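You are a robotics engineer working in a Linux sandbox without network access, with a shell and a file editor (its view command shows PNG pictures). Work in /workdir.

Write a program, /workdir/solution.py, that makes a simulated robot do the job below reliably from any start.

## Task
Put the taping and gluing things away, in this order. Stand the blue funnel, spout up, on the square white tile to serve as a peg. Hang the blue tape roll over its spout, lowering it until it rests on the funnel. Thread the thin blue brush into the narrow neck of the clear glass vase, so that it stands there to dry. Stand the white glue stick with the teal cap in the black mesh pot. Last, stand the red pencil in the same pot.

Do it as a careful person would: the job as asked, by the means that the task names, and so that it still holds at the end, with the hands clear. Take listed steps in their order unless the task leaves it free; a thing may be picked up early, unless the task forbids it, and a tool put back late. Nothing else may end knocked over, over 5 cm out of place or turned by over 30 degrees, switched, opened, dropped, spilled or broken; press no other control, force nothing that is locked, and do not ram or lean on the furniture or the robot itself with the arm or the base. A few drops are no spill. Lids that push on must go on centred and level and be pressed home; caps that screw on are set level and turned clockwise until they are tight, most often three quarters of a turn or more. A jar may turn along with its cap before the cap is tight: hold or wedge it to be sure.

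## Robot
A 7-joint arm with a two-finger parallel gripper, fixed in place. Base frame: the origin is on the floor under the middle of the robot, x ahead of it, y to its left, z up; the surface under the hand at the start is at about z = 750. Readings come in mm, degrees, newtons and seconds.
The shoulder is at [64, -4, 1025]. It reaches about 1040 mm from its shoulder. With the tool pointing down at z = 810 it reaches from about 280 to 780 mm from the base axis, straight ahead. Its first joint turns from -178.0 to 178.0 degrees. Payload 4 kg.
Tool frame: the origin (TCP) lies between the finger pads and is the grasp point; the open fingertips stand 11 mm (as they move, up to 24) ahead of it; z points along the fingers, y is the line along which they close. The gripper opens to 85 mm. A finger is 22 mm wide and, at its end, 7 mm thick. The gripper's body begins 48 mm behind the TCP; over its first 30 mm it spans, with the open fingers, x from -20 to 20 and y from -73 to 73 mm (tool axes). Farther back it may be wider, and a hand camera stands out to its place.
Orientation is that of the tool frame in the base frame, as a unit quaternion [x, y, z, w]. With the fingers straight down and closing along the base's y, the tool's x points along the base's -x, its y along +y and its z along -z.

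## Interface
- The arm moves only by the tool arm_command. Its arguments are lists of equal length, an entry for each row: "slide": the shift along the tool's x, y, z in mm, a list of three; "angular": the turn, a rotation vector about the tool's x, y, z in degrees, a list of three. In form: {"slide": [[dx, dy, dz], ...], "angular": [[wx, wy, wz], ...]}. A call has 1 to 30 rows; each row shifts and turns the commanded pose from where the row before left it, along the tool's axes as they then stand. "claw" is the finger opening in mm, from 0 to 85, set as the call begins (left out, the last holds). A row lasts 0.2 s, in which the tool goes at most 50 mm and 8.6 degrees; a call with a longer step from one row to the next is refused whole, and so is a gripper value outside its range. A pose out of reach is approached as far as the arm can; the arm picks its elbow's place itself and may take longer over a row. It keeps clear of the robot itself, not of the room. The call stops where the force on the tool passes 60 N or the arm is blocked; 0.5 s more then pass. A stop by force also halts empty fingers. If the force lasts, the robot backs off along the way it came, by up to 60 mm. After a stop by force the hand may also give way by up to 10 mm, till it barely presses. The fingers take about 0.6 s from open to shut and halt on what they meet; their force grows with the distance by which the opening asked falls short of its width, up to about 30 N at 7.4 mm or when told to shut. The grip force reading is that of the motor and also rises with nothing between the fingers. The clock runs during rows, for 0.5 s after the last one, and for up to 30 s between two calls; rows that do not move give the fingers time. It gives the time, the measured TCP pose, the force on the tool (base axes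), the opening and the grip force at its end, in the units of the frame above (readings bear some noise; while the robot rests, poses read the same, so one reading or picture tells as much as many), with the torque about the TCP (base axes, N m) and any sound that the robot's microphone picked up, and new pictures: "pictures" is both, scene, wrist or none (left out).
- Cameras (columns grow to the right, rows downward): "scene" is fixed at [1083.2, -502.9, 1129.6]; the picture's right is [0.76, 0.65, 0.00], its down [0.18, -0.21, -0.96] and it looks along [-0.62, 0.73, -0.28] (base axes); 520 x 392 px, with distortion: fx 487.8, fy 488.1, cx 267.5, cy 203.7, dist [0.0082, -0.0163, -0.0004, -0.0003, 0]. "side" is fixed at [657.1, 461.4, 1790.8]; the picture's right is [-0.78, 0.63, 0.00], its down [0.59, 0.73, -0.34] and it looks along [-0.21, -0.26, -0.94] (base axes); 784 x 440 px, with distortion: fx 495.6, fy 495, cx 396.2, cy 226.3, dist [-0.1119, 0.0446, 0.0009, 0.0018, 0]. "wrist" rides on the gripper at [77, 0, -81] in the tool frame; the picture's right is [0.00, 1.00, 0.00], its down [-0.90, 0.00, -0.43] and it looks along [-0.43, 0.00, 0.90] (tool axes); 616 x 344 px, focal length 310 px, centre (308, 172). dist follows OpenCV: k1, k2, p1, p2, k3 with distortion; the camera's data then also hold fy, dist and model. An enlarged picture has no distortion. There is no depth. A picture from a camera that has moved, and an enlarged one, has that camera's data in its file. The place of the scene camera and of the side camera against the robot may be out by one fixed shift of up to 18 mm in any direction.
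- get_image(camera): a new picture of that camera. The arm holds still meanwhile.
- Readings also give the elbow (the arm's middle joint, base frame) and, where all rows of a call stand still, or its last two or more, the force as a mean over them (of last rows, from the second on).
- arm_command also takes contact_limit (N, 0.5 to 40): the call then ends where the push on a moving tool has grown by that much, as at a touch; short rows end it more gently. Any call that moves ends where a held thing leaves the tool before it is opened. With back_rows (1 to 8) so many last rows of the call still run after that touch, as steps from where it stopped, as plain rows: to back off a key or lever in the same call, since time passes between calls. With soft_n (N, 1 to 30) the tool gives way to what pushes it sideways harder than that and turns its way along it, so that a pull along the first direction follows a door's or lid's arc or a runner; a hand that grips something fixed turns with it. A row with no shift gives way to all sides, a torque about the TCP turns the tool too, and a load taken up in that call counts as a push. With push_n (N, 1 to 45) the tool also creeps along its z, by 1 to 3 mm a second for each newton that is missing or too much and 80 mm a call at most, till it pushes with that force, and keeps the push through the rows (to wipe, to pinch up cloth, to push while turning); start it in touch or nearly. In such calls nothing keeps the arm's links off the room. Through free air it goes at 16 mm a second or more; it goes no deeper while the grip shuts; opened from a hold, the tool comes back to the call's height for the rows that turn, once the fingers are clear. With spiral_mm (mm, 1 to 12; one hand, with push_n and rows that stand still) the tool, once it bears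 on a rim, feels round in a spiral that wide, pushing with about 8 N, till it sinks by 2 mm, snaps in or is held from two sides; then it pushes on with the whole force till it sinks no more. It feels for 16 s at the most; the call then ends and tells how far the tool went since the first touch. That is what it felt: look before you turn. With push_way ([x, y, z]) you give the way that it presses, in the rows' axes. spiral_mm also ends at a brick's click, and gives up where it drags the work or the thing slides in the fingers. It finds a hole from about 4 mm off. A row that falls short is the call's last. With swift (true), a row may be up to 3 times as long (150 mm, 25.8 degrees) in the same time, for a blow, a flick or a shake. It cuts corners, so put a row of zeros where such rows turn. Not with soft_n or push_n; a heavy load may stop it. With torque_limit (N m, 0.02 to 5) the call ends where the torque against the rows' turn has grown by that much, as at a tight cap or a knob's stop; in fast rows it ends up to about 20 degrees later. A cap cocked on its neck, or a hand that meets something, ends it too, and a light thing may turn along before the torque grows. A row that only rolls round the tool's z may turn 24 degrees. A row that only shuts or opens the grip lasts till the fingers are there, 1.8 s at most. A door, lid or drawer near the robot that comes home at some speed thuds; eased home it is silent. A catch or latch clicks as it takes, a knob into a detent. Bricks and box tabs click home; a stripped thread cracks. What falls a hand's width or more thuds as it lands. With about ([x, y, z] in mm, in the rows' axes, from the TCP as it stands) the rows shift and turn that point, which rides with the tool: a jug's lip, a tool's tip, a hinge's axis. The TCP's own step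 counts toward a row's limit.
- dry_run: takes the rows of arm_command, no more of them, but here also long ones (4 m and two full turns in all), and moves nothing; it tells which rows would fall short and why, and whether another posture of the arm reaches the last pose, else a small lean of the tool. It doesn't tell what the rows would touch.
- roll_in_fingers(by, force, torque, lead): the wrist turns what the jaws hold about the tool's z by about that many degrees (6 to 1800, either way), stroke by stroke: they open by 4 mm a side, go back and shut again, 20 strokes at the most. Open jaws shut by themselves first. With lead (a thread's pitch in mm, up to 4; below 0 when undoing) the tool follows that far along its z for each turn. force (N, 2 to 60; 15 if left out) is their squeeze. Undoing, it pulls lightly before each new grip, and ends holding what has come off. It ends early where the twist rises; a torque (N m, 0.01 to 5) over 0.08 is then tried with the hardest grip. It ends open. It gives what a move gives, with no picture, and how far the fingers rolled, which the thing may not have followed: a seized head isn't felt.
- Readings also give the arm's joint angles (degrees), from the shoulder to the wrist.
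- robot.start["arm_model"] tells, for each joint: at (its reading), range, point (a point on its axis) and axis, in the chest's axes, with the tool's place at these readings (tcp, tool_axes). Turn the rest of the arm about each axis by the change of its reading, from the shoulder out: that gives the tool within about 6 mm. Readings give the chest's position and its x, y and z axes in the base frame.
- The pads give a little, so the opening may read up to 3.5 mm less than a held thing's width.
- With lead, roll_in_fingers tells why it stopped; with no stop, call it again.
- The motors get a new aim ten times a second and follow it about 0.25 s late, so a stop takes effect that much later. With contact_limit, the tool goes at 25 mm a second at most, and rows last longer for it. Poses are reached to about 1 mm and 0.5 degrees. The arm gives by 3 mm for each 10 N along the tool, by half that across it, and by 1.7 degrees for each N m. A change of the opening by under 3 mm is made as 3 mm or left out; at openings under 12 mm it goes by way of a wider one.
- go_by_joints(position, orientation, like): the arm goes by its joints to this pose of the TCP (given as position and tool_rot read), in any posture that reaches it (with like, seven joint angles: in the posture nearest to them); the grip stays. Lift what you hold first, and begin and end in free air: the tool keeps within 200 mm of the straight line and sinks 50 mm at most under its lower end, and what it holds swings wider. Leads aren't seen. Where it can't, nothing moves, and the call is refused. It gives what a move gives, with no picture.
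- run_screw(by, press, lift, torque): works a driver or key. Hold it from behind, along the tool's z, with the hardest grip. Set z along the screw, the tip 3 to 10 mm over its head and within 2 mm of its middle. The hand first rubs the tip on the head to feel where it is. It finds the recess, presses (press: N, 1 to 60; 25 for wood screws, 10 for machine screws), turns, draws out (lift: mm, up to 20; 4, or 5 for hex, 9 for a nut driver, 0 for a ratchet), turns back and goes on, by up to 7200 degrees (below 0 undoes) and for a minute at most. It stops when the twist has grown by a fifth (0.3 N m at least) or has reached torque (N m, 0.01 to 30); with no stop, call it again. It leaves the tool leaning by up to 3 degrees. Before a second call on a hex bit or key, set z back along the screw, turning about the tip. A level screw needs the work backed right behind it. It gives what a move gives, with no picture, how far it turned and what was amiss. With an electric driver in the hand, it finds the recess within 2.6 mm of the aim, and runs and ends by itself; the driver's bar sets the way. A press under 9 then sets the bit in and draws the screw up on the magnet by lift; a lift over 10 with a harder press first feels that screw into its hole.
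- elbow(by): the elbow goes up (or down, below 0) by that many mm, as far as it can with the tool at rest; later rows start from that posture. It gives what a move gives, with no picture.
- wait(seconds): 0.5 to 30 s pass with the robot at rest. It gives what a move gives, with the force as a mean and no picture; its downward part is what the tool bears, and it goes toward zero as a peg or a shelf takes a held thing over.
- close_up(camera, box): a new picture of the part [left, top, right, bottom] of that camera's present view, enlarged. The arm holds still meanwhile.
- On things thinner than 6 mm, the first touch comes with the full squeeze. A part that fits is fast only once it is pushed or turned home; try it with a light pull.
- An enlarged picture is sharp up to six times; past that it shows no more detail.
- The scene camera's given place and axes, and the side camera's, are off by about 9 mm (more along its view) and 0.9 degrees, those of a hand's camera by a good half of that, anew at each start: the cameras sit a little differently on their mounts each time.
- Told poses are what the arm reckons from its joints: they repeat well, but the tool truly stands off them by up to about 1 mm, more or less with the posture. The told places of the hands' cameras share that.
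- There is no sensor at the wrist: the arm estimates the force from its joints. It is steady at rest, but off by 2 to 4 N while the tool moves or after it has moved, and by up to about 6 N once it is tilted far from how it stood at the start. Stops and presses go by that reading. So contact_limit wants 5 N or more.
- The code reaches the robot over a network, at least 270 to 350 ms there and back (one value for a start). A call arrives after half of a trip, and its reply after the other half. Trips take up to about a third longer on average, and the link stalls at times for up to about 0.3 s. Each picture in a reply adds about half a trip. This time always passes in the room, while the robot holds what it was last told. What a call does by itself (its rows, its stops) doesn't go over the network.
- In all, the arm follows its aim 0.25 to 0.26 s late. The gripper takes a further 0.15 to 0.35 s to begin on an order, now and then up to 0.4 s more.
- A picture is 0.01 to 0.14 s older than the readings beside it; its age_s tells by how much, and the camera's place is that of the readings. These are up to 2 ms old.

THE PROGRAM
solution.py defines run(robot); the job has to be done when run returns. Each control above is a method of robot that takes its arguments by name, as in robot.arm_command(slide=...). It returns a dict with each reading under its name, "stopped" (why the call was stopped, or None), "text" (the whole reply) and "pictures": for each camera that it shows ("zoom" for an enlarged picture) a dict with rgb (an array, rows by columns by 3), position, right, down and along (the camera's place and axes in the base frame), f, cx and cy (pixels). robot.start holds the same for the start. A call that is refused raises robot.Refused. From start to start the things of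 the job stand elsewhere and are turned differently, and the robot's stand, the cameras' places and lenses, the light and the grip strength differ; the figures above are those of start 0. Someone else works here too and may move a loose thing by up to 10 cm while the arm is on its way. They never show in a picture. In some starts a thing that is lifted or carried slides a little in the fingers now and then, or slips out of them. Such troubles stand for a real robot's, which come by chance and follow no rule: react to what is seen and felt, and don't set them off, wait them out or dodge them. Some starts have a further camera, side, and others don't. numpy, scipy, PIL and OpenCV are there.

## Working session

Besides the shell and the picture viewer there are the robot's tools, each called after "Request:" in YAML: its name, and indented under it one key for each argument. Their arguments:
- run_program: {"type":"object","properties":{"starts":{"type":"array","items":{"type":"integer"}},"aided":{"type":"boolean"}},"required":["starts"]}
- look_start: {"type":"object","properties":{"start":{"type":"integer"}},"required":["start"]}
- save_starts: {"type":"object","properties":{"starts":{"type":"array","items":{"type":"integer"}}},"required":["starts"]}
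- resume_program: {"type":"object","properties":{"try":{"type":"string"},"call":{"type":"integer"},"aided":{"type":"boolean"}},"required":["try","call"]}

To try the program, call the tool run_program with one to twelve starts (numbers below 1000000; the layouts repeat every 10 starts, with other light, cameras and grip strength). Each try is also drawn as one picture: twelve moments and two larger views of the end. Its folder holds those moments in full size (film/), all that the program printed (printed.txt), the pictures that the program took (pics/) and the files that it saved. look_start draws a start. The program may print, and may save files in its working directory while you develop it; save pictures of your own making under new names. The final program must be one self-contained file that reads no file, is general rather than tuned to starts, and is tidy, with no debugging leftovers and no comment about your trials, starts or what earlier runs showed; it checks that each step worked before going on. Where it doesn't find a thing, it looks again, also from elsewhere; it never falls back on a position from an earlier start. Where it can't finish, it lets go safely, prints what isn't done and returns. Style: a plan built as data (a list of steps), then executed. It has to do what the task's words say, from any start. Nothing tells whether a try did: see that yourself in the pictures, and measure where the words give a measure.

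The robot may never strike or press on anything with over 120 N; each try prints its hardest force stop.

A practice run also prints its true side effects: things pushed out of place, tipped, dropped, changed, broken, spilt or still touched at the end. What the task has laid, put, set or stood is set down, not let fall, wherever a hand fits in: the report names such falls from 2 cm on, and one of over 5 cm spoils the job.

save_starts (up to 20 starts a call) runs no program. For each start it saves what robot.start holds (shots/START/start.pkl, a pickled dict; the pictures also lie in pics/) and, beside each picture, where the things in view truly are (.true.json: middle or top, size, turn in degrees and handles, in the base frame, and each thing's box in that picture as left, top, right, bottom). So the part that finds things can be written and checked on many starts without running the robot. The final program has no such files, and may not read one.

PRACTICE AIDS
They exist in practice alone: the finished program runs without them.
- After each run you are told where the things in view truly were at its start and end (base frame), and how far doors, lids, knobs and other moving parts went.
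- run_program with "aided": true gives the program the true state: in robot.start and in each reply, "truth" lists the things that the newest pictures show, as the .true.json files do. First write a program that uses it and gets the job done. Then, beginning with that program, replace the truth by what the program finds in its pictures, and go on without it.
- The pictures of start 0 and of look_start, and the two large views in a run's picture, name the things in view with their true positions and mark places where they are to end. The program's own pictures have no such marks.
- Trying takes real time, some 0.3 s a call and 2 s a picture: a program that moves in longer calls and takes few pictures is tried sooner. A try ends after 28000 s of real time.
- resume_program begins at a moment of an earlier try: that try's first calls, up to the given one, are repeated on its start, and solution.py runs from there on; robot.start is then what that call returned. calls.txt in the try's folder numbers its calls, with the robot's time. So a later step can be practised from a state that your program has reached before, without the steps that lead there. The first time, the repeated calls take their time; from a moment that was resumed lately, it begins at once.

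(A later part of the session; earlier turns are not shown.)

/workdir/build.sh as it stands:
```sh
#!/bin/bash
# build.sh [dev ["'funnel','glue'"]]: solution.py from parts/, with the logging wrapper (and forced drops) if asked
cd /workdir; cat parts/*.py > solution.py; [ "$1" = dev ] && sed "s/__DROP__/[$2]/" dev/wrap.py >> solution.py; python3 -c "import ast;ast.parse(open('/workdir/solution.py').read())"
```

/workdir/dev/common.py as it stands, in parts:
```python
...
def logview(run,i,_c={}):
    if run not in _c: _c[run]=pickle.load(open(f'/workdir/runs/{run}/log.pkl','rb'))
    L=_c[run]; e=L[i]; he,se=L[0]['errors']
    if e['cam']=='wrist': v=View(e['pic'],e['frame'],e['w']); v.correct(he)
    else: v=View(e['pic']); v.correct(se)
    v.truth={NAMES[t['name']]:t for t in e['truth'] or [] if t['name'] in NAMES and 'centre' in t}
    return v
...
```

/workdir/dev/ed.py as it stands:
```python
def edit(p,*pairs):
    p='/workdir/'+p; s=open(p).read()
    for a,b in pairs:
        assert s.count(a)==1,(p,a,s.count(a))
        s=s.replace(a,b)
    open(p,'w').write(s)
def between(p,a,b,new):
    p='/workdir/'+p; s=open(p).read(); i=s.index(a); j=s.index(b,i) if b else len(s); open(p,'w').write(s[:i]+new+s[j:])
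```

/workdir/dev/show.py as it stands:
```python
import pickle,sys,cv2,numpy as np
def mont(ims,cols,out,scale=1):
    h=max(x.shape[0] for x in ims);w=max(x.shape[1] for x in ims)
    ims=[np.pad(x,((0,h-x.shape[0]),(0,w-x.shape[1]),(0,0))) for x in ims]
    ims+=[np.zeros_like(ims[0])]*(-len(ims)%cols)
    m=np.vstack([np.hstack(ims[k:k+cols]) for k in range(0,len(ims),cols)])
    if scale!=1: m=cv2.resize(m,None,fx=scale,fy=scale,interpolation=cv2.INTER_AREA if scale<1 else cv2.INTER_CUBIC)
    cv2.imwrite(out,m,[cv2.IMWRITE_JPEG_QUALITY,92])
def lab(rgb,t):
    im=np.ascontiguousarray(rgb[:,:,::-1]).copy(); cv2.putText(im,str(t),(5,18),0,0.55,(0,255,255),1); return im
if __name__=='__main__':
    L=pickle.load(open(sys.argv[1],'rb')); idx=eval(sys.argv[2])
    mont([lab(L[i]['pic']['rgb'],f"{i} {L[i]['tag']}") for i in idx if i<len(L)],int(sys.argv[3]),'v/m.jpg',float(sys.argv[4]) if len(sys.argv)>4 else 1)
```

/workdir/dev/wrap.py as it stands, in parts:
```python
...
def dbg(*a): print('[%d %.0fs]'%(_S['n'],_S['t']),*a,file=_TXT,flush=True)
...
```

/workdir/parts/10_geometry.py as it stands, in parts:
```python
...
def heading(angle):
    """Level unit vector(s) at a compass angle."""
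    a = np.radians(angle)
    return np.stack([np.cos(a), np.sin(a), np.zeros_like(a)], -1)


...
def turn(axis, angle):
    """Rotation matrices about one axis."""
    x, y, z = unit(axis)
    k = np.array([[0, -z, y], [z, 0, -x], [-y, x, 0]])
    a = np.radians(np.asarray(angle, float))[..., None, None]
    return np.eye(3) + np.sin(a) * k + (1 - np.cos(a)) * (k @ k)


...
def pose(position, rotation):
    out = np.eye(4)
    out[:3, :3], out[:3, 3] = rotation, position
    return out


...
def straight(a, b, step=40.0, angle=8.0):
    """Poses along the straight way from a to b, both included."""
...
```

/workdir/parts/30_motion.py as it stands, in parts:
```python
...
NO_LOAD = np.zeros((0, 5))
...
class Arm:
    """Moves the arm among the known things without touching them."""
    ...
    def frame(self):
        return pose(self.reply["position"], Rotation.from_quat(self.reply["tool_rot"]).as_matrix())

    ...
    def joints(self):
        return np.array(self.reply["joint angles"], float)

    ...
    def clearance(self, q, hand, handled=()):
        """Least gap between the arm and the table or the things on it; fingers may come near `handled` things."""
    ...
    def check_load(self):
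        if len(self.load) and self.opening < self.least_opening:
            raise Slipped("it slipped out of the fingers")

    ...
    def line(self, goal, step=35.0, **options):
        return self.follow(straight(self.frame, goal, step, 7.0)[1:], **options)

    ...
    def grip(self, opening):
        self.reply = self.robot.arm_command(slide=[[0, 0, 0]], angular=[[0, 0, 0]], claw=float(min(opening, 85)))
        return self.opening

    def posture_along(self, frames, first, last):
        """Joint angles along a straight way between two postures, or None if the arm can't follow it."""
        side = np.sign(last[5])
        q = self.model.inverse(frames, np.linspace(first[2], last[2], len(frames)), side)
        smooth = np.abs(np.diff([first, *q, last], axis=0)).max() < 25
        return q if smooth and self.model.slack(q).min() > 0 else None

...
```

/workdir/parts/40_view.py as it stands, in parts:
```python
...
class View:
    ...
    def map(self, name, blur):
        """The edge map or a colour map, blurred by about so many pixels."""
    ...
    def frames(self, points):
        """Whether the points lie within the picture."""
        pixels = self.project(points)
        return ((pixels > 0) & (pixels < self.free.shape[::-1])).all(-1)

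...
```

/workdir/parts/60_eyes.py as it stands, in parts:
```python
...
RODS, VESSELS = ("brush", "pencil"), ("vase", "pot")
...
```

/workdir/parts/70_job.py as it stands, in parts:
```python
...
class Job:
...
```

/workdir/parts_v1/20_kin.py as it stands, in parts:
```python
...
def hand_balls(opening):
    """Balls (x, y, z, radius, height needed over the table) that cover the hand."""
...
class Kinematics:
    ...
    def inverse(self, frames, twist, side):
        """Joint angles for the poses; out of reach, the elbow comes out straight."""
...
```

Request:
run_program:
  starts: [9,1,3,0]
  aided: true

```text
start 9: the program ran to its end; ended at 400 s after 217 calls; force stops 0; side effects: masking tape was dropped, not set down; picture: runs/014_start9/film.png
truly, at the start (base frame, mm): funnel middle [452.0, 577.0, 812.0], turned 46.0 degrees; ceramic tile top [283.0, 467.0, 758.0], turned -45.0 degrees; masking tape middle [364.0, 267.0, 762.0], turned 23.0 degrees; glue brush middle [812.0, 154.0, 755.0], turned -74.0 degrees; bud vase middle [694.0, 275.0, 825.0], turned -153.0 degrees; glue stick middle [627.0, 130.0, 798.0], turned 26.0 degrees; pen pot middle [800.0, -7.0, 799.0], turned 52.0 degrees; pencil middle [602.0, 21.0, 754.0], turned 118.0 degrees; ceramic tile middle [283.0, 467.0, 754.0], turned -45.0 degrees
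truly, at the end (base frame, mm): funnel middle [291.0, 478.0, 820.0], turned 42.0 degrees; ceramic tile top [283.0, 467.0, 758.0], turned -45.0 degrees; masking tape middle [282.0, 467.0, 805.0], turned 25.0 degrees; glue brush middle [693.0, 275.0, 874.0], turned 56.0 degrees; bud vase middle [694.0, 275.0, 825.0], turned -153.0 degrees; glue stick middle [802.0, -7.0, 802.0], turned -8.0 degrees; pen pot middle [800.0, -7.0, 799.0], turned 52.0 degrees; pencil middle [809.0, 12.0, 828.0], turned 18.0 degrees; petal tray middle [919.0, -212.0, 759.0], turned -45.0 degrees
truly, parts that move: lighter trigger slides from 0 (shut) to 8 (open) mm: -0 at the start, -0 to -0 on the way, -0 at the end
Trouble while trying to stand the funnel on the tile: it slipped out of the fingers.
Trouble while trying to hang the tape over the funnel: it slipped out of the fingers.
Trouble while trying to thread the brush into the vase: it slipped out of the fingers.
Trouble while trying to stand the glue stick in the pot: it slipped out of the fingers.
Trouble while trying to stand the pencil in the pot: it slipped out of the fingers.
All steps are done.

start 1: the program ran to its end; ended at 573 s after 304 calls; force stops 0; side effects: masking tape was dropped, not set down; picture: runs/014_start1/film.png
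truly, at the start (base frame, mm): funnel middle [365.0, 644.0, 812.0], turned -49.0 degrees; ceramic tile top [247.0, 502.0, 758.0], turned -45.0 degrees; masking tape middle [375.0, 307.0, 762.0], turned -176.0 degrees; glue brush middle [704.0, 51.0, 755.0], turned 56.0 degrees; bud vase middle [536.0, 334.0, 825.0], turned 31.0 degrees; glue stick middle [527.0, 135.0, 798.0], turned -136.0 degrees; pen pot middle [841.0, 2.0, 799.0], turned -41.0 degrees; pencil middle [655.0, 161.0, 754.0], turned 169.0 degrees
truly, at the end (base frame, mm): funnel middle [255.0, 495.0, 820.0], turned -16.0 degrees; ceramic tile top [247.0, 502.0, 758.0], turned -45.0 degrees; masking tape middle [249.0, 504.0, 805.0], turned 177.0 degrees; glue brush middle [537.0, 334.0, 875.0], turned 64.0 degrees; bud vase middle [536.0, 334.0, 825.0], turned 31.0 degrees; glue stick middle [841.0, 3.0, 802.0], turned -99.0 degrees; pen pot middle [841.0, 2.0, 799.0], turned -41.0 degrees; pencil middle [817.0, -3.0, 840.0], turned 129.0 degrees; small ball iron middle [814.0, 291.0, 763.0], turned -40.0 degrees; petal tray middle [884.0, -176.0, 759.0], turned -45.0 degrees; lighter trigger middle [1016.0, 9.0, 760.0], slid to -0.0 (shut 0.0, open 8.0); silk petal middle [779.0, 377.0, 759.0], its own corners [[754.0, 380.0, 757.0], [777.0, 350.0, 757.0], [804.0, 386.0, 761.0], [777.0, 401.0, 757.0]], 100% lying open; silk petal middle [775.0, 379.0, 756.0], its own corners [[748.0, 381.0, 756.0], [776.0, 349.0, 756.0], [804.0, 380.0, 757.0], [777.0, 406.0, 756.0]], 100% lying open; long lighter middle [999.0, 13.0, 760.0], turned -45.0 degrees; silk petal middle [828.0, 367.0, 757.0], its own corners [[804.0, 363.0, 758.0], [820.0, 342.0, 757.0], [853.0, 366.0, 757.0], [820.0, 398.0,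 760.0]], 100% lying open; silk petal middle [805.0, 388.0, 756.0], its own corners [[780.0, 386.0, 756.0], [803.0, 361.0, 756.0], [826.0, 384.0, 757.0], [812.0, 418.0, 757.0]], 100% lying open
truly, parts that move: lighter trigger slides from 0 (shut) to 8 (open) mm: -0 at the start, -0 to -0 on the way, -0 at the end
Trouble while trying to stand the funnel on the tile: it slipped out of the fingers.
Trouble while trying to hang the tape over the funnel: it slipped out of the fingers.
Trouble while trying to thread the brush into the vase: it slipped out of the fingers.
Trouble while trying to stand the glue stick in the pot: it slipped out of the fingers.
Trouble while trying to stand the pencil in the pot: it slipped out of the fingers.
All steps are done.

start 3: the program ran to its end; ended at 513 s after 278 calls; force stops 0; side effects: none; picture: runs/014_start3/film.png
truly, at the start (base frame, mm): funnel middle [541.0, 523.0, 812.0], turned 148.0 degrees; ceramic tile top [318.0, 431.0, 758.0], turned -45.0 degrees; masking tape middle [443.0, 256.0, 762.0], turned -43.0 degrees; glue brush middle [746.0, 217.0, 755.0], turned -48.0 degrees; bud vase middle [546.0, 193.0, 825.0], turned -144.0 degrees; glue stick middle [500.0, 371.0, 798.0], turned -3.0 degrees; pen pot middle [736.0, -140.0, 799.0], turned -134.0 degrees; pencil middle [625.0, 82.0, 754.0], turned 6.0 degrees; ceramic tile middle [318.0, 431.0, 754.0], turned -45.0 degrees
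truly, at the end (base frame, mm): funnel middle [314.0, 441.0, 820.0], turned 110.0 degrees; ceramic tile top [318.0, 431.0, 758.0], turned -45.0 degrees; masking tape middle [317.0, 431.0, 804.0], turned 0.0 degrees; glue brush middle [545.0, 192.0, 874.0], turned 130.0 degrees; bud vase middle [546.0, 193.0, 825.0], turned -144.0 degrees; glue stick middle [735.0, -141.0, 802.0], turned -74.0 degrees; pen pot middle [736.0, -140.0, 799.0], turned -134.0 degrees; pencil middle [704.0, -133.0, 840.0], turned 155.0 degrees; petal tray middle [955.0, -247.0, 759.0], turned -45.0 degrees
truly, parts that move: lighter trigger slides from 0 (shut) to 8 (open) mm: -0 at the start, -0 to -0 on the way, -0 at the end
Trouble while trying to stand the funnel on the tile: it slipped out of the fingers.
Trouble while trying to hang the tape over the funnel: it slipped out of the fingers.
Trouble while trying to thread the brush into the vase: it slipped out of the fingers.
Trouble while trying to stand the glue stick in the pot: it slipped out of the fingers.
Trouble while trying to stand the pencil in the pot: it slipped out of the fingers.
All steps are done.

start 0: the program ran to its end; ended at 467 s after 262 calls; force stops 0; side effects: none; picture: runs/014_start0/film.png
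truly, at the start (base frame, mm): funnel middle [381.0, 562.0, 812.0], turned -136.0 degrees; ceramic tile top [283.0, 396.0, 758.0], turned -45.0 degrees; masking tape middle [385.0, 191.0, 762.0], turned 20.0 degrees; glue brush middle [786.0, 9.0, 755.0], turned -105.0 degrees; bud vase middle [589.0, 200.0, 825.0], turned 64.0 degrees; glue stick middle [444.0, 103.0, 798.0], turned -77.0 degrees; pen pot middle [749.0, -190.0, 799.0], turned 47.0 degrees; pencil middle [590.0, 34.0, 754.0], turned 6.0 degrees; ceramic tile middle [283.0, 396.0, 754.0], turned -45.0 degrees
truly, at the end (base frame, mm): funnel middle [274.0, 392.0, 820.0], turned -150.0 degrees; ceramic tile top [283.0, 396.0, 758.0], turned -45.0 degrees; masking tape middle [283.0, 397.0, 804.0], turned 55.0 degrees; glue brush middle [588.0, 199.0, 875.0], turned 82.0 degrees; bud vase middle [589.0, 200.0, 825.0], turned 64.0 degrees; glue stick middle [749.0, -191.0, 802.0], turned -138.0 degrees; pen pot middle [749.0, -191.0, 799.0], turned 47.0 degrees; pencil middle [720.0, -179.0, 840.0], turned 161.0 degrees; petal tray middle [919.0, -283.0, 759.0], turned -45.0 degrees
truly, parts that move: lighter trigger slides from 0 (shut) to 8 (open) mm: -0 at the start, -0 to -0 on the way, -0 at the end
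Trouble while trying to stand the funnel on the tile: it slipped out of the fingers.
Trouble while trying to hang the tape over the funnel: it slipped out of the fingers.
Trouble while trying to thread the brush into the vase: it slipped out of the fingers.
Trouble while trying to stand the glue stick in the pot: it slipped out of the fingers.
Trouble while trying to stand the pencil in the pot: it slipped out of the fingers.
All steps are done.
```

```bash
cd /workdir; for s in 9 1 3 0; do echo "--- $s"; grep -E "INJECT|TROUBLE|CRASH|is_done|set_aside|real |MOVED" runs/014_start$s/dbg.txt | grep -v "put TROUBLE\|pick TROUBLE" | sed -E 's/ (arm_command|go_by_joints|get_image).*//' | cut -c1-150 | head -40; done
```

```text
--- 9
[46 106s]    INJECT drop funnel [408.2 546.7 916.4]
[48 109s] carry TROUBLE it slipped out of the fingers
[62 130s] is_done  -> False funnel TRUE [417.0, 551.0, 817.0] yaw 72.0 tilt 4 pic24
[94 181s] is_done  -> True funnel TRUE [288.0, 474.0, 820.0] yaw 42.0 tilt 0 pic34
[116 212s]    INJECT drop tape [311.5 505.1 929.1]
[117 214s]    MOVED funnel [288.0, 474.0, 820.0] -> [291.0, 478.0, 820.0] tilt 0
[118 215s] lower TROUBLE it slipped out of the fingers
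[123 222s] is_done  -> True tape TRUE [282.0, 467.0, 805.0] yaw 25.0 tilt 8 pic42
[147 269s]    INJECT drop brush [ 671.4  275.8 1036.2]
[149 272s] lower TROUBLE it slipped out of the fingers
[155 285s] is_done  -> True brush TRUE [693.0, 275.0, 874.0] yaw 56.0 tilt 89 pic50
[178 322s]    INJECT drop glue [802.8  -5.5 950.8]
[180 326s] lower TROUBLE it slipped out of the fingers
[185 334s] is_done  -> True glue TRUE [802.0, -7.0, 802.0] yaw -8.0 tilt 0 pic58
[209 387s]    INJECT drop pencil [762.2 -21.8 976. ]
[211 390s] lower TROUBLE it slipped out of the fingers
[217 399s] is_done  -> True pencil TRUE [809.0, 12.0, 828.0] yaw 18.0 tilt 64 pic66
[217 399s] real 498 s cpu 53
--- 1
[44 100s]    INJECT drop funnel [358.6 651.4 899. ]
[59 123s] is_done  -> False funnel TRUE [368.0, 693.0, 812.0] yaw -50.0 tilt 0 pic23
[89 171s] is_done  -> True funnel TRUE [258.0, 500.0, 820.0] yaw -16.0 tilt 0 pic31
[109 201s]    INJECT drop tape [231.4 460.6 928.5]
[110 203s]    MOVED funnel [258.0, 500.0, 820.0] -> [255.0, 495.0, 820.0] tilt 0
[111 205s] lower TROUBLE it slipped out of the fingers
[116 212s] is_done  -> True tape TRUE [249.0, 504.0, 805.0] yaw 177.0 tilt 10 pic39
[145 277s]    INJECT drop brush [651.6 188.8 960.6]
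[147 282s] carry TROUBLE it slipped out of the fingers
[155 295s] is_done  -> False brush TRUE [622.0, 253.0, 757.0] yaw 78.0 tilt 3 pic47
[191 361s] is_done  -> True brush TRUE [537.0, 334.0, 875.0] yaw 64.0 tilt 89 pic57
[207 390s]    INJECT drop glue [782.9  27.  990.4]
[209 393s] carry TROUBLE it slipped out of the fingers
[218 408s] is_done  -> False glue TRUE [720.0, 70.0, 763.0] yaw 42.0 tilt 90 pic63
[246 466s] set_aside  -> None 
[273 515s] is_done  -> True glue TRUE [841.0, 3.0, 802.0] yaw -99.0 tilt 0 pic76
[296 561s]    INJECT drop pencil [799.7   4.3 980.5]
[298 564s] lower TROUBLE it slipped out of the fingers
[304 573s] is_done  -> True pencil TRUE [817.0, -3.0, 840.0] yaw 129.0 tilt 90 pic84
[304 573s] real 665 s cpu 67
--- 3
[41 96s]    INJECT drop funnel [548.7 518.5 884.5]
[55 119s] is_done  -> False funnel TRUE [540.0, 471.0, 812.0] yaw 145.0 tilt 0 pic23
[85 165s] is_done  -> True funnel TRUE [313.0, 440.0, 820.0] yaw 109.0 tilt 0 pic31
[100 191s]    INJECT drop tape [400.5 235.8 820.8]
[108 204s] is_done  -> False tape TRUE [437.0, 257.0, 762.0] yaw -36.0 tilt 0 pic36
[119 222s]    MOVED tape [437.0, 257.0, 762.0] -> [490.0, 289.0, 762.0] tilt 0
[154 276s] is_done  -> True tape TRUE [317.0, 431.0, 804.0] yaw 0.0 tilt 1 pic47
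[182 330s]    INJECT drop brush [ 535.7  174.4 1054.4]
[184 333s] lower TROUBLE it slipped out of the fingers
[190 342s] is_done  -> True brush TRUE [545.0, 192.0, 874.0] yaw 130.0 tilt 89 pic55
[215 384s]    INJECT drop glue [ 735.7 -140.   958.1]
[217 388s] lower TROUBLE it slipped out of the fingers
[222 395s] is_done  -> True glue TRUE [735.0, -141.0, 802.0] yaw -74.0 tilt 0 pic63
[235 422s]    INJECT drop pencil [673.7  88.5 786.9]
[245 442s] is_done  -> False pencil TRUE [625.0, 85.0, 754.0] yaw 6.0 tilt 0 pic69
[278 513s] is_done  -> True pencil TRUE [704.0, -133.0, 840.0] yaw 155.0 tilt 91 pic77
[278 513s] real 599 s cpu 59
--- 0
[35 88s]    MOVED funnel [381.0, 562.0, 812.0] -> [460.0, 518.0, 812.0] tilt 0
[48 106s]    INJECT drop funnel [360.3 451.  918.8]
[50 109s] carry TROUBLE it slipped out of the fingers
[62 126s] is_done  -> False funnel TRUE [323.0, 432.0, 820.0] yaw -164.0 tilt 0 pic25
[89 163s] is_done  -> True funnel TRUE [274.0, 391.0, 820.0] yaw -150.0 tilt 0 pic33
[104 189s]    INJECT drop tape [415.4 227.  836.6]
[112 202s] is_done  -> False tape TRUE [388.0, 190.0, 762.0] yaw 27.0 tilt 0 pic38
[142 249s] is_done  -> True tape TRUE [283.0, 397.0, 804.0] yaw 55.0 tilt 0 pic46
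[168 300s]    INJECT drop brush [ 580.   183.7 1063.7]
[170 303s] lower TROUBLE it slipped out of the fingers
[176 313s] is_done  -> True brush TRUE [588.0, 199.0, 875.0] yaw 82.0 tilt 89 pic54
[199 349s]    INJECT drop glue [ 748.8 -190.9  952.1]
[201 352s] lower TROUBLE it slipped out of the fingers
[206 359s] is_done  -> True glue TRUE [749.0, -191.0, 802.0] yaw -138.0 tilt 0 pic62
[221 387s]    INJECT drop pencil [638.6  38.8 802.4]
[231 408s] is_done  -> False pencil TRUE [590.0, 35.0, 754.0] yaw 5.0 tilt 0 pic68
[262 466s] is_done  -> True pencil TRUE [720.0, -179.0, 840.0] yaw 161.0 tilt 91 pic76
[262 466s] real 559 s cpu 58
```

```bash
cd /workdir && cat > /tmp/e.py <<'EOF'
exec(open('dev/ed.py').read())
between('dev/wrap.py','if _DROP:\n','_run=run','''_TIP=[n[:-1] for n in _DROP if n.endswith('!')]
_rng=np.random.default_rng(sum(map(ord,_os.getcwd()))*7+len(_os.getcwd())); _dropped={}
if _TIP:
    _ca=Job.carry
    def _carry(j,feet,holder):
        if j.name in _TIP and j.name not in _dropped:
            _dropped[j.name]=1; a=j.arm; load=a.load
            if j.name in RODS or _rng.random()<0.5: _ca(j,feet,holder)
            f=a.frame
            for _ in range(30):
                ax=heading(_rng.uniform(0,360)); g=pose(f[:3,3]+[*_rng.uniform(-30,30,2),25],turn(ax,_rng.uniform(42,55) if j.name!='tape' else _rng.uniform(15,35))@f[:3,:3])
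                q=a.posture_along(straight(f,g,15,4),a.joints,a.model.inverse(g,a.joints[2],np.sign(a.joints[5])))
                if q is not None and a.clearance(q[3:],np.vstack([hand_balls(40),load])).min()>5: a.line(g); break
            a.load=NO_LOAD; dbg('   INJECT tip',j.name,a.frame[:3,3]); a.grip(a.opening+25); j.eyes.robot.wait(seconds=1); a.load=load; a.grip(0); a.check_load()
        return _ca(j,feet,holder)
    Job.carry=_carry
if _DROP:
    _fo=Arm.follow
    def _follow(s,frames,**k):
        j=_S['job']
        if j.name in _DROP and len(s.load) and _dropped.get(j.name,0)<1 and len(frames)>2 and (_rng.random()<0.5 or 'contact_limit' in k):
            _dropped[j.name]=1; n=int(_rng.integers(1,max(2,len(frames)//(3 if 'contact_limit' in k else 1))))
            _fo(s,frames[:n],**k); load=s.load; s.load=NO_LOAD
            dbg('   INJECT drop',j.name,s.frame[:3,3]); _fo(s,frames[n:n+5],claw=s.opening+14); s.load=load; s.grip(0); s.check_load()
            return None
        return _fo(s,frames,**k)
    Arm.follow=_follow
''')
EOF
python3 /tmp/e.py && ./build.sh dev "'funnel!','tape!','brush!','pencil!'"
cat > dev/ev.sh <<'EOF'
#!/bin/bash
# ev.sh NNN: events of a run
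for d in /workdir/runs/$1_*; do echo "--- $d"; grep -E "INJECT|TROUBLE|CRASH|is_done .*False|set_aside|real |MOVED|has_moved .*True" $d/dbg.txt | grep -v "carry TROUBLE\|pick TROUBLE\|lower TROUBLE" | sed -E 's/ (arm_command|go_by_joints|get_image).*//' | cut -c1-150 | head -${2:-30}; done
EOF
chmod +x dev/ev.sh
```

```text
(no output)
```

Request:
run_program:
  starts: [12,14,15,17]
  aided: true

```text
start 12: the program ran to its end; ended at 1426 s after 974 calls; force stops 0; side effects: pencil on the floor; masking tape was dropped, not set down; pencil was dropped, not set down; glue brush was dropped, not set down; picture: runs/015_start12/film.png
truly, at the start (base frame, mm): funnel middle [366.0, 671.0, 812.0], turned 170.0 degrees; ceramic tile top [247.0, 502.0, 758.0], turned -45.0 degrees; masking tape middle [416.0, 409.0, 762.0], turned -47.0 degrees; glue brush middle [694.0, 295.0, 755.0], turned -37.0 degrees; bud vase middle [497.0, 320.0, 825.0], turned -165.0 degrees; glue stick middle [532.0, 175.0, 798.0], turned 141.0 degrees; pen pot middle [737.0, -96.0, 799.0], turned 45.0 degrees; pencil middle [752.0, 43.0, 754.0], turned 107.0 degrees
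truly, at the end (base frame, mm): funnel middle [228.0, 518.0, 820.0], turned -164.0 degrees; ceramic tile top [247.0, 502.0, 758.0], turned -45.0 degrees; masking tape middle [298.0, 355.0, 767.0], turned -160.0 degrees; glue brush middle [498.0, 322.0, 875.0], turned -85.0 degrees; bud vase middle [497.0, 320.0, 825.0], turned -165.0 degrees; glue stick middle [738.0, -96.0, 802.0], turned 166.0 degrees; pen pot middle [737.0, -96.0, 799.0], turned 45.0 degrees; pencil middle [817.0, -1065.0, 4.0], turned 101.0 degrees; petal tray middle [884.0, -177.0, 759.0], turned -45.0 degrees; lighter trigger middle [1016.0, 9.0, 760.0], slid to -0.0 (shut 0.0, open 8.0); small ball iron middle [814.0, 291.0, 763.0], turned -40.0 degrees
truly, parts that move: lighter trigger slides from 0 (shut) to 8 (open) mm: -0 at the start, -0 to -0 on the way, -0 at the end
Trouble while trying to stand the funnel on the tile: it slipped out of the fingers.
Trouble while trying to hang the tape over the funnel: it slipped out of the fingers.
Trouble while trying to hang the tape over the funnel: it slipped out of the fingers.
Trouble while trying to hang the tape over the funnel: it slipped out of the fingers.
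Trouble while trying to hang the tape over the funnel: the fingers can't get around the tape.
Trouble while trying to hang the tape over the funnel: the fingers can't get around the tape.
Trouble while trying to thread the brush into the vase: it slipped out of the fingers.
Trouble while trying to thread the brush into the vase: it slipped out of the fingers.
Trouble while trying to stand the pencil in the pot: it slipped out of the fingers.
Trouble while trying to stand the pencil in the pot: the pencil can't be found.
Trouble while trying to stand the pencil in the pot: the pencil can't be found.
Trouble while trying to stand the pencil in the pot: the pencil can't be found.
Trouble while trying to stand the pencil in the pot: the pencil can't be found.
Not done: hang the tape over the funnel.
Not done: stand the pencil in the pot.

start 14: the program ran to its end; ended at 2804 s after 2216 calls; force stops 0; side effects: pencil on the floor; funnel was dropped, not set down; pencil was dropped, not set down; picture: runs/015_start14/film.png
truly, at the start (base frame, mm): funnel middle [411.0, 521.0, 812.0], turned -109.0 degrees; ceramic tile top [247.0, 361.0, 758.0], turned -45.0 degrees; masking tape middle [322.0, 178.0, 762.0], turned 42.0 degrees; glue brush middle [725.0, 8.0, 755.0], turned 145.0 degrees; bud vase middle [602.0, 157.0, 825.0], turned 179.0 degrees; glue stick middle [363.0, 91.0, 798.0], turned 129.0 degrees; pen pot middle [530.0, -26.0, 799.0], turned -7.0 degrees; pencil middle [680.0, -77.0, 754.0], turned 171.0 degrees; dish of fabric glue middle [522.0, 310.0, 756.0], turned -45.0 degrees; brooch plate middle [582.0, 250.0, 751.0], turned -45.0 degrees; petal pattern middle [580.0, 366.0, 751.0], its own corners [[548.0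, 357.0, 751.0], [584.0, 337.0, 751.0], [608.0, 367.0, 751.0], [578.0, 396.0, 751.0]], 100% lying open; black petal pattern middle [582.0, 366.0, 750.0], its own corners [[555.0, 365.0, 750.0], [585.0, 336.0, 750.0], [610.0, 361.0, 750.0], [581.0, 397.0, 750.0]], 100% lying open
truly, at the end (base frame, mm): funnel middle [288.0, 603.0, 818.0], turned -91.0 degrees; ceramic tile top [247.0, 361.0, 758.0], turned -45.0 degrees; masking tape middle [322.0, 178.0, 762.0], turned 42.0 degrees; glue brush middle [601.0, 156.0, 875.0], turned 50.0 degrees; bud vase middle [602.0, 156.0, 825.0], turned 179.0 degrees; glue stick middle [529.0, -25.0, 802.0], turned 74.0 degrees; pen pot middle [530.0, -26.0, 799.0], turned -7.0 degrees; pencil middle [785.0, -185.0, 4.0], turned -10.0 degrees; brooch plate middle [582.0, 250.0, 751.0], turned -45.0 degrees
Trouble while trying to stand the funnel on the tile: it slipped out of the fingers.
Trouble while trying to stand the funnel on the tile: the funnel can't be found.
Trouble while trying to stand the funnel on the tile: the funnel can't be found.
Trouble while trying to stand the funnel on the tile: the funnel can't be found.
Trouble while trying to stand the funnel on the tile: the funnel can't be found.
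Trouble while trying to thread the brush into the vase: it slipped out of the fingers.
Trouble while trying to stand the pencil in the pot: it slipped out of the fingers.
Trouble while trying to stand the pencil in the pot: the pencil can't be found.
Trouble while trying to stand the pencil in the pot: the pencil can't be found.
Trouble while trying to stand the pencil in the pot: the pencil can't be found.
Trouble while trying to stand the pencil in the pot: the pencil can't be found.
Not done: stand the funnel on the tile.
Not done: hang the tape over the funnel.
Not done: stand the pencil in the pot.

start 15: the program ran to its end; ended at 474 s after 260 calls; force stops 0; side effects: masking tape was dropped, not set down; pencil was dropped, not set down; picture: runs/015_start15/film.png
truly, at the start (base frame, mm): funnel middle [439.0, 495.0, 812.0], turned 115.0 degrees; ceramic tile top [247.0, 361.0, 758.0], turned -45.0 degrees; masking tape middle [332.0, 156.0, 762.0], turned -158.0 degrees; glue brush middle [590.0, 103.0, 755.0], turned 142.0 degrees; bud vase middle [472.0, 236.0, 825.0], turned -41.0 degrees; glue stick middle [489.0, 23.0, 798.0], turned 174.0 degrees; pen pot middle [723.0, -226.0, 799.0], turned -78.0 degrees; pencil middle [652.0, -143.0, 754.0], turned 64.0 degrees
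truly, at the end (base frame, mm): funnel middle [246.0, 371.0, 820.0], turned 151.0 degrees; ceramic tile top [247.0, 361.0, 758.0], turned -45.0 degrees; masking tape middle [254.0, 351.0, 806.0], turned -155.0 degrees; glue brush middle [494.0, 272.0, 755.0], turned 174.0 degrees; bud vase middle [472.0, 236.0, 825.0], turned -41.0 degrees; glue stick middle [724.0, -226.0, 802.0], turned -176.0 degrees; pen pot middle [723.0, -226.0, 799.0], turned -78.0 degrees; pencil middle [770.0, -233.0, 754.0], turned -108.0 degrees; petal tray middle [884.0, -318.0, 759.0], turned -45.0 degrees
truly, parts that move: lighter trigger slides from 0 (shut) to 8 (open) mm: -0 at the start, -0 to -0 on the way, -0 at the end
Trouble while trying to stand the funnel on the tile: it slipped out of the fingers.
Trouble while trying to hang the tape over the funnel: it slipped out of the fingers.
Trouble while trying to thread the brush into the vase: it slipped out of the fingers.
Trouble while trying to thread the brush into the vase: no clear posture reaches the place.
Trouble while trying to thread the brush into the vase: no clear posture reaches the place.
Trouble while trying to thread the brush into the vase: no clear posture reaches the place.
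Trouble while trying to thread the brush into the vase: no clear posture reaches the place.
Trouble while trying to stand the pencil in the pot: it slipped out of the fingers.
Not done: thread the brush into the vase.

start 17: the program ran to its end; ended at 595 s after 300 calls; force stops 0; side effects: glue brush was dropped, not set down; picture: runs/015_start17/film.png
truly, at the start (base frame, mm): funnel middle [471.0, 442.0, 812.0], turned -149.0 degrees; ceramic tile top [247.0, 361.0, 758.0], turned -45.0 degrees; masking tape middle [415.0, 69.0, 762.0], turned 153.0 degrees; glue brush middle [810.0, 27.0, 755.0], turned 160.0 degrees; bud vase middle [606.0, 96.0, 825.0], turned -131.0 degrees; glue stick middle [542.0, 40.0, 798.0], turned -111.0 degrees; pen pot middle [656.0, -104.0, 799.0], turned 178.0 degrees; pencil middle [583.0, -44.0, 754.0], turned -135.0 degrees
truly, at the end (base frame, mm): funnel middle [240.0, 355.0, 820.0], turned -102.0 degrees; ceramic tile top [247.0, 361.0, 758.0], turned -45.0 degrees; masking tape middle [242.0, 364.0, 803.0], turned 168.0 degrees; glue brush middle [607.0, 97.0, 875.0], turned -54.0 degrees; bud vase middle [606.0, 96.0, 825.0], turned -131.0 degrees; glue stick middle [655.0, -104.0, 802.0], turned -128.0 degrees; pen pot middle [656.0, -104.0, 799.0], turned 178.0 degrees; pencil middle [640.0, -132.0, 840.0], turned -130.0 degrees; petal tray middle [884.0, -318.0, 759.0], turned -45.0 degrees
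truly, parts that move: lighter trigger slides from 0 (shut) to 8 (open) mm: -0 at the start, -0 to -0 on the way, -0 at the end
Trouble while trying to stand the funnel on the tile: it slipped out of the fingers.
Trouble while trying to hang the tape over the funnel: it slipped out of the fingers.
Trouble while trying to thread the brush into the vase: it slipped out of the fingers.
Trouble while trying to stand the glue stick in the pot: it slipped out of the fingers.
Trouble while trying to stand the pencil in the pot: it slipped out of the fingers.
All steps are done.
```

```bash
cd /workdir; dev/ev.sh 015 22
```

```text
--- /workdir/runs/015_start12
[45 105s]    INJECT tip funnel [260.  498.6 948.2]
[48 110s] put TROUBLE it slipped out of the fingers
[60 127s] is_done  -> False funnel TRUE [165.0, 531.0, 820.0] yaw -143.0 tilt 0 pic23
[105 199s]    INJECT tip tape [278.  513.  980.6]
[106 200s]    MOVED funnel [238.0, 499.0, 820.0] -> [233.0, 510.0, 820.0] tilt 0
[108 204s] put TROUBLE it slipped out of the fingers
[113 211s] is_done  -> False tape TRUE [365.0, 361.0, 769.0] yaw 122.0 tilt 174 pic36
[132 242s]    MOVED tape [365.0, 361.0, 769.0] -> [366.0, 400.0, 763.0] tilt 180
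[134 245s] put TROUBLE it slipped out of the fingers
[139 253s] is_done  -> False tape TRUE [356.0, 384.0, 781.0] yaw -173.0 tilt 165 pic43
[152 271s]    MOVED tape [356.0, 384.0, 781.0] -> [363.0, 376.0, 763.0] tilt 180
[155 277s]    MOVED funnel [233.0, 510.0, 820.0] -> [228.0, 518.0, 820.0] tilt 0
[155 277s] put TROUBLE it slipped out of the fingers
[156 278s]    MOVED tape [299.0, 375.0, 774.0] -> [298.0, 355.0, 767.0] tilt 5
[161 284s] is_done  -> False tape TRUE [298.0, 355.0, 767.0] yaw -160.0 tilt 5 pic48
[172 303s] has_moved tape -> True 
[175 310s] has_moved tape -> True 
[178 313s] has_moved tape -> True 
[181 320s] has_moved tape -> True 
[184 325s] has_moved tape -> True 
[187 331s] has_moved tape -> True 
[187 331s] put TROUBLE the fingers can't get around the tape
--- /workdir/runs/015_start14
[43 102s]    INJECT tip funnel [413.5 544.8 940.4]
[46 108s] put TROUBLE it slipped out of the fingers
[206 304s] is_done  -> False funnel TRUE [288.0, 603.0, 818.0] yaw -91.0 tilt 7 pic40
[364 497s] put TROUBLE the funnel can't be found
[520 680s] is_done  -> False funnel TRUE [288.0, 603.0, 818.0] yaw -91.0 tilt 7 pic81
[677 872s] put TROUBLE the funnel can't be found
[834 1056s] is_done  -> False funnel TRUE [288.0, 603.0, 818.0] yaw -91.0 tilt 7 pic122
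[993 1250s] put TROUBLE the funnel can't be found
[1149 1432s] is_done  -> False funnel TRUE [288.0, 603.0, 818.0] yaw -91.0 tilt 7 pic163
[1307 1627s] put TROUBLE the funnel can't be found
[1465 1814s] is_done  -> False funnel TRUE [288.0, 603.0, 818.0] yaw -91.0 tilt 7 pic204
[1484 1856s]    INJECT tip brush [ 599.2  140.5 1110.4]
[1487 1861s] put TROUBLE it slipped out of the fingers
[1495 1871s] is_done  -> False brush TRUE [522.0, 292.0, 767.0] yaw 145.0 tilt 54 pic210
[1529 1942s] has_moved brush -> True 
[1598 2066s]    INJECT tip pencil [ 475.7  -35.1 1046. ]
[1601 2071s] put TROUBLE it slipped out of the fingers
[1609 2086s] is_done  -> False pencil TRUE [785.0, -185.0, 4.0] yaw -10.0 tilt 72 pic242
[1751 2247s] put TROUBLE the pencil can't be found
[1760 2267s] is_done  -> False pencil TRUE [785.0, -185.0, 4.0] yaw -10.0 tilt 72 pic259
[1902 2426s] put TROUBLE the pencil can't be found
[1911 2446s] is_done  -> False pencil TRUE [785.0, -185.0, 4.0] yaw -10.0 tilt 72 pic276
--- /workdir/runs/015_start15
[44 104s]    INJECT tip funnel [455.8 506.6 938.9]
[47 110s] put TROUBLE it slipped out of the fingers
[60 129s] is_done  -> False funnel TRUE [402.0, 639.0, 813.0] yaw 116.0 tilt 0 pic23
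[106 203s]    INJECT tip tape [312.8 389.4 980.2]
[107 204s]    MOVED funnel [238.0, 361.0, 820.0] -> [246.0, 371.0, 820.0] tilt 0
[109 208s] put TROUBLE it slipped out of the fingers
[134 256s]    INJECT tip brush [ 457.4  209.4 1110.5]
[137 261s] put TROUBLE it slipped out of the fingers
[145 273s] is_done  -> False brush TRUE [494.0, 272.0, 755.0] yaw 174.0 tilt 90 pic42
[149 278s] plan_grasp TROUBLE no clear posture reaches the place
[149 278s] put TROUBLE no clear posture reaches the place
[156 289s] is_done  -> False brush TRUE [494.0, 272.0, 755.0] yaw 174.0 tilt 90 pic46
[160 294s] plan_grasp TROUBLE no clear posture reaches the place
[160 294s] put TROUBLE no clear posture reaches the place
[167 305s] is_done  -> False brush TRUE [494.0, 272.0, 755.0] yaw 174.0 tilt 90 pic50
[171 310s] plan_grasp TROUBLE no clear posture reaches the place
[171 310s] put TROUBLE no clear posture reaches the place
[178 320s] is_done  -> False brush TRUE [494.0, 272.0, 755.0] yaw 174.0 tilt 90 pic54
[182 326s] plan_grasp TROUBLE no clear posture reaches the place
[182 326s] put TROUBLE no clear posture reaches the place
[189 336s] is_done  -> False brush TRUE [494.0, 272.0, 755.0] yaw 174.0 tilt 90 pic58
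[226 410s]    MOVED pencil [652.0, -143.0, 754.0] -> [697.0, -123.0, 754.0] tilt 1
--- /workdir/runs/015_start17
[43 104s]    INJECT tip funnel [233.6 355.  946.6]
[46 108s] put TROUBLE it slipped out of the fingers
[59 128s] is_done  -> False funnel TRUE [314.0, 303.0, 820.0] yaw -111.0 tilt 0 pic23
[103 199s]    INJECT tip tape [466.   28.6 875.7]
[106 205s] put TROUBLE it slipped out of the fingers
[112 215s] is_done  -> False tape TRUE [424.0, 64.0, 762.0] yaw 123.0 tilt 0 pic36
[135 258s]    MOVED funnel [244.0, 351.0, 820.0] -> [240.0, 355.0, 820.0] tilt 0
[161 310s]    INJECT tip brush [ 601.5   97.8 1113.6]
[164 315s] put TROUBLE it slipped out of the fingers
[172 326s] is_done  -> False brush TRUE [805.0, 293.0, 763.0] yaw -145.0 tilt 168 pic50
[224 439s] put TROUBLE it slipped out of the fingers
[225 441s]    MOVED glue [658.0, -109.0, 810.0] -> [655.0, -104.0, 803.0] tilt 0
[250 495s]    INJECT tip pencil [ 607.7 -144.1 1055.5]
[253 500s] put TROUBLE it slipped out of the fingers
[261 514s] is_done  -> False pencil TRUE [506.0, 35.0, 754.0] yaw -18.0 tilt 144 pic71
[300 594s] real 717 s cpu 68
```

```bash
cd /workdir && tail -12 runs/015_start15/dbg.txt | cut -c1-200; grep -E "search tape|pick tape|grip 0" runs/015_start12/dbg.txt | sed -n '5,24p' | cut -c1-170; cat > /tmp/t.py <<'EOF'
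exec(open('/workdir/dev/common.py').read())
ims=[]
for run,i in (('015_start12',38),('015_start12',50),('015_start14',23),('015_start14',24),('015_start15',44),('015_start15',-1)):
    v=logview(run,i); ims.append(lab(v.rgb,f'{run} {i}'))
mont(ims,2,'v/m.jpg')
EOF
python3 /tmp/t.py
```

```text
[251 457s]    SLID pencil [-243.4 -136.8  -87.9] -> [-241.4 -149.1  -96.5] wait w 31.9
[252 459s] grip 0 -> 0.0 
[252 459s] put TROUBLE it slipped out of the fingers
[253 460s] grip 14.0 -> 14.1 
[255 463s] grip 85 -> 84.7 
[255 463s] recover  -> None 
[258 468s] search pot -> o[ 721.9 -226.3  750. ] ax(0,tilt 0.0) s0.56 [ 721.9 -226.3  799. ] TRUE [723.0, -226.0, 799.0] yaw -78.0 tilt 0 pic74
[258 468s] find_inside o[ 741.3 -225.2  753.4] ax(-160,tilt 28.8) s0.24 [ 701.3 -239.5  830.4]
[260 473s] search pot -> o[ 722.3 -227.1  750. ] ax(0,tilt 0.0) s0.52 [ 722.3 -227.1  799. ] TRUE [723.0, -226.0, 799.0] yaw -78.0 tilt 0 pic75
[260 473s] find_inside o[ 763.2 -250.   754.4] ax(139,tilt 11.9) s0.48 [ 749.4 -238.2  840.5]
[260 473s] is_done  -> True pencil TRUE [770.0, -233.0, 754.0] yaw -108.0 tilt 54 pic75
[260 473s] real 560 s cpu 65
[91 175s] search tape -> o[416.6 409.  750. ] ax(0,tilt 0.0) s0.71 [416.6 409.  762.5] TRUE [416.0, 409.0, 762.0] yaw -47.0 tilt 0 pic33
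[95 182s] search tape -> o[416.2 409.4 750. ] ax(0,tilt 0.0) s0.62 [416.2 409.4 762.5] TRUE [416.0, 409.0, 762.0] yaw -47.0 tilt 0 pic34
[99 188s] search tape -> o[415.8 409.6 750. ] ax(0,tilt 0.0) s0.64 [415.8 409.6 762.5] TRUE [416.0, 409.0, 762.0] yaw -47.0 tilt 0 pic35
[100 190s] grip 0 -> 18.4 
[101 192s] pick tape funnel -> True held o[-21.  -46.   35.5] ax[ 64.3  -0.4 -76.6] s0.62 mid[415.9 409.5 822.6] tilt 0.2 w18.4 TRUE [415.0, 409.0, 823.0] yaw -48.0 tilt 
[108 204s] grip 0 -> 0.0 
[117 217s] search tape -> o[366.8 399.4 750. ] ax(0,tilt 0.0) s0.68 [366.8 399.4 762.5] TRUE [365.0, 361.0, 769.0] yaw 122.0 tilt 174 pic38
[120 222s] search tape -> o[367.  399.2 750. ] ax(0,tilt 0.0) s0.64 [367.  399.2 762.5] TRUE [365.0, 361.0, 769.0] yaw 122.0 tilt 174 pic39
[123 226s] search tape -> o[367.  399.8 750. ] ax(0,tilt 0.0) s0.69 [367.  399.8 762.5] TRUE [365.0, 361.0, 769.0] yaw 122.0 tilt 174 pic40
[127 234s] search tape -> o[366.2 400.  750. ] ax(0,tilt 0.0) s0.61 [366.2 400.  762.5] TRUE [365.0, 361.0, 769.0] yaw 122.0 tilt 174 pic41
[131 239s] search tape -> o[366.4 400.2 750. ] ax(0,tilt 0.0) s0.62 [366.4 400.2 762.5] TRUE [365.0, 361.0, 769.0] yaw 122.0 tilt 174 pic42
[132 242s] grip 0 -> 18.4 
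[133 243s] pick tape funnel -> True held o[-21.2  46.5  35.3] ax[ 64.7  -0.3 -76.3] s0.61 mid[366.  400.3 823. ] tilt 0.1 w16.0 TRUE [356.0, 384.0, 781.0] yaw -173.0 tilt
[143 258s] search tape -> o[362.8 375.5 750. ] ax(0,tilt 0.0) s0.71 [362.8 375.5 762.5] TRUE [356.0, 384.0, 781.0] yaw -173.0 tilt 165 pic45
[147 264s] search tape -> o[362.6 375.7 750. ] ax(0,tilt 0.0) s0.61 [362.6 375.7 762.5] TRUE [356.0, 384.0, 781.0] yaw -173.0 tilt 165 pic46
[151 269s] search tape -> o[362.4 375.5 750. ] ax(0,tilt 0.0) s0.63 [362.4 375.5 762.5] TRUE [356.0, 384.0, 781.0] yaw -173.0 tilt 165 pic47
[152 271s] grip 0 -> 16.0 
[153 273s] pick tape funnel -> True held o[-21.3  46.   36. ] ax[ 64.1   0.1 -76.8] s0.61 mid[362.6 374.9 822.6] tilt 0.1 w16.0 TRUE [363.0, 375.0, 823.0] yaw -140.0 tilt
[165 290s] search tape -> None  TRUE [298.0, 355.0, 767.0] yaw -160.0 tilt 5 pic50
[167 295s] search tape -> o[298.1 353.9 750. ] ax(0,tilt 0.0) s0.60 [298.1 353.9 762.5] TRUE [298.0, 355.0, 767.0] yaw -160.0 tilt 5 pic51
```

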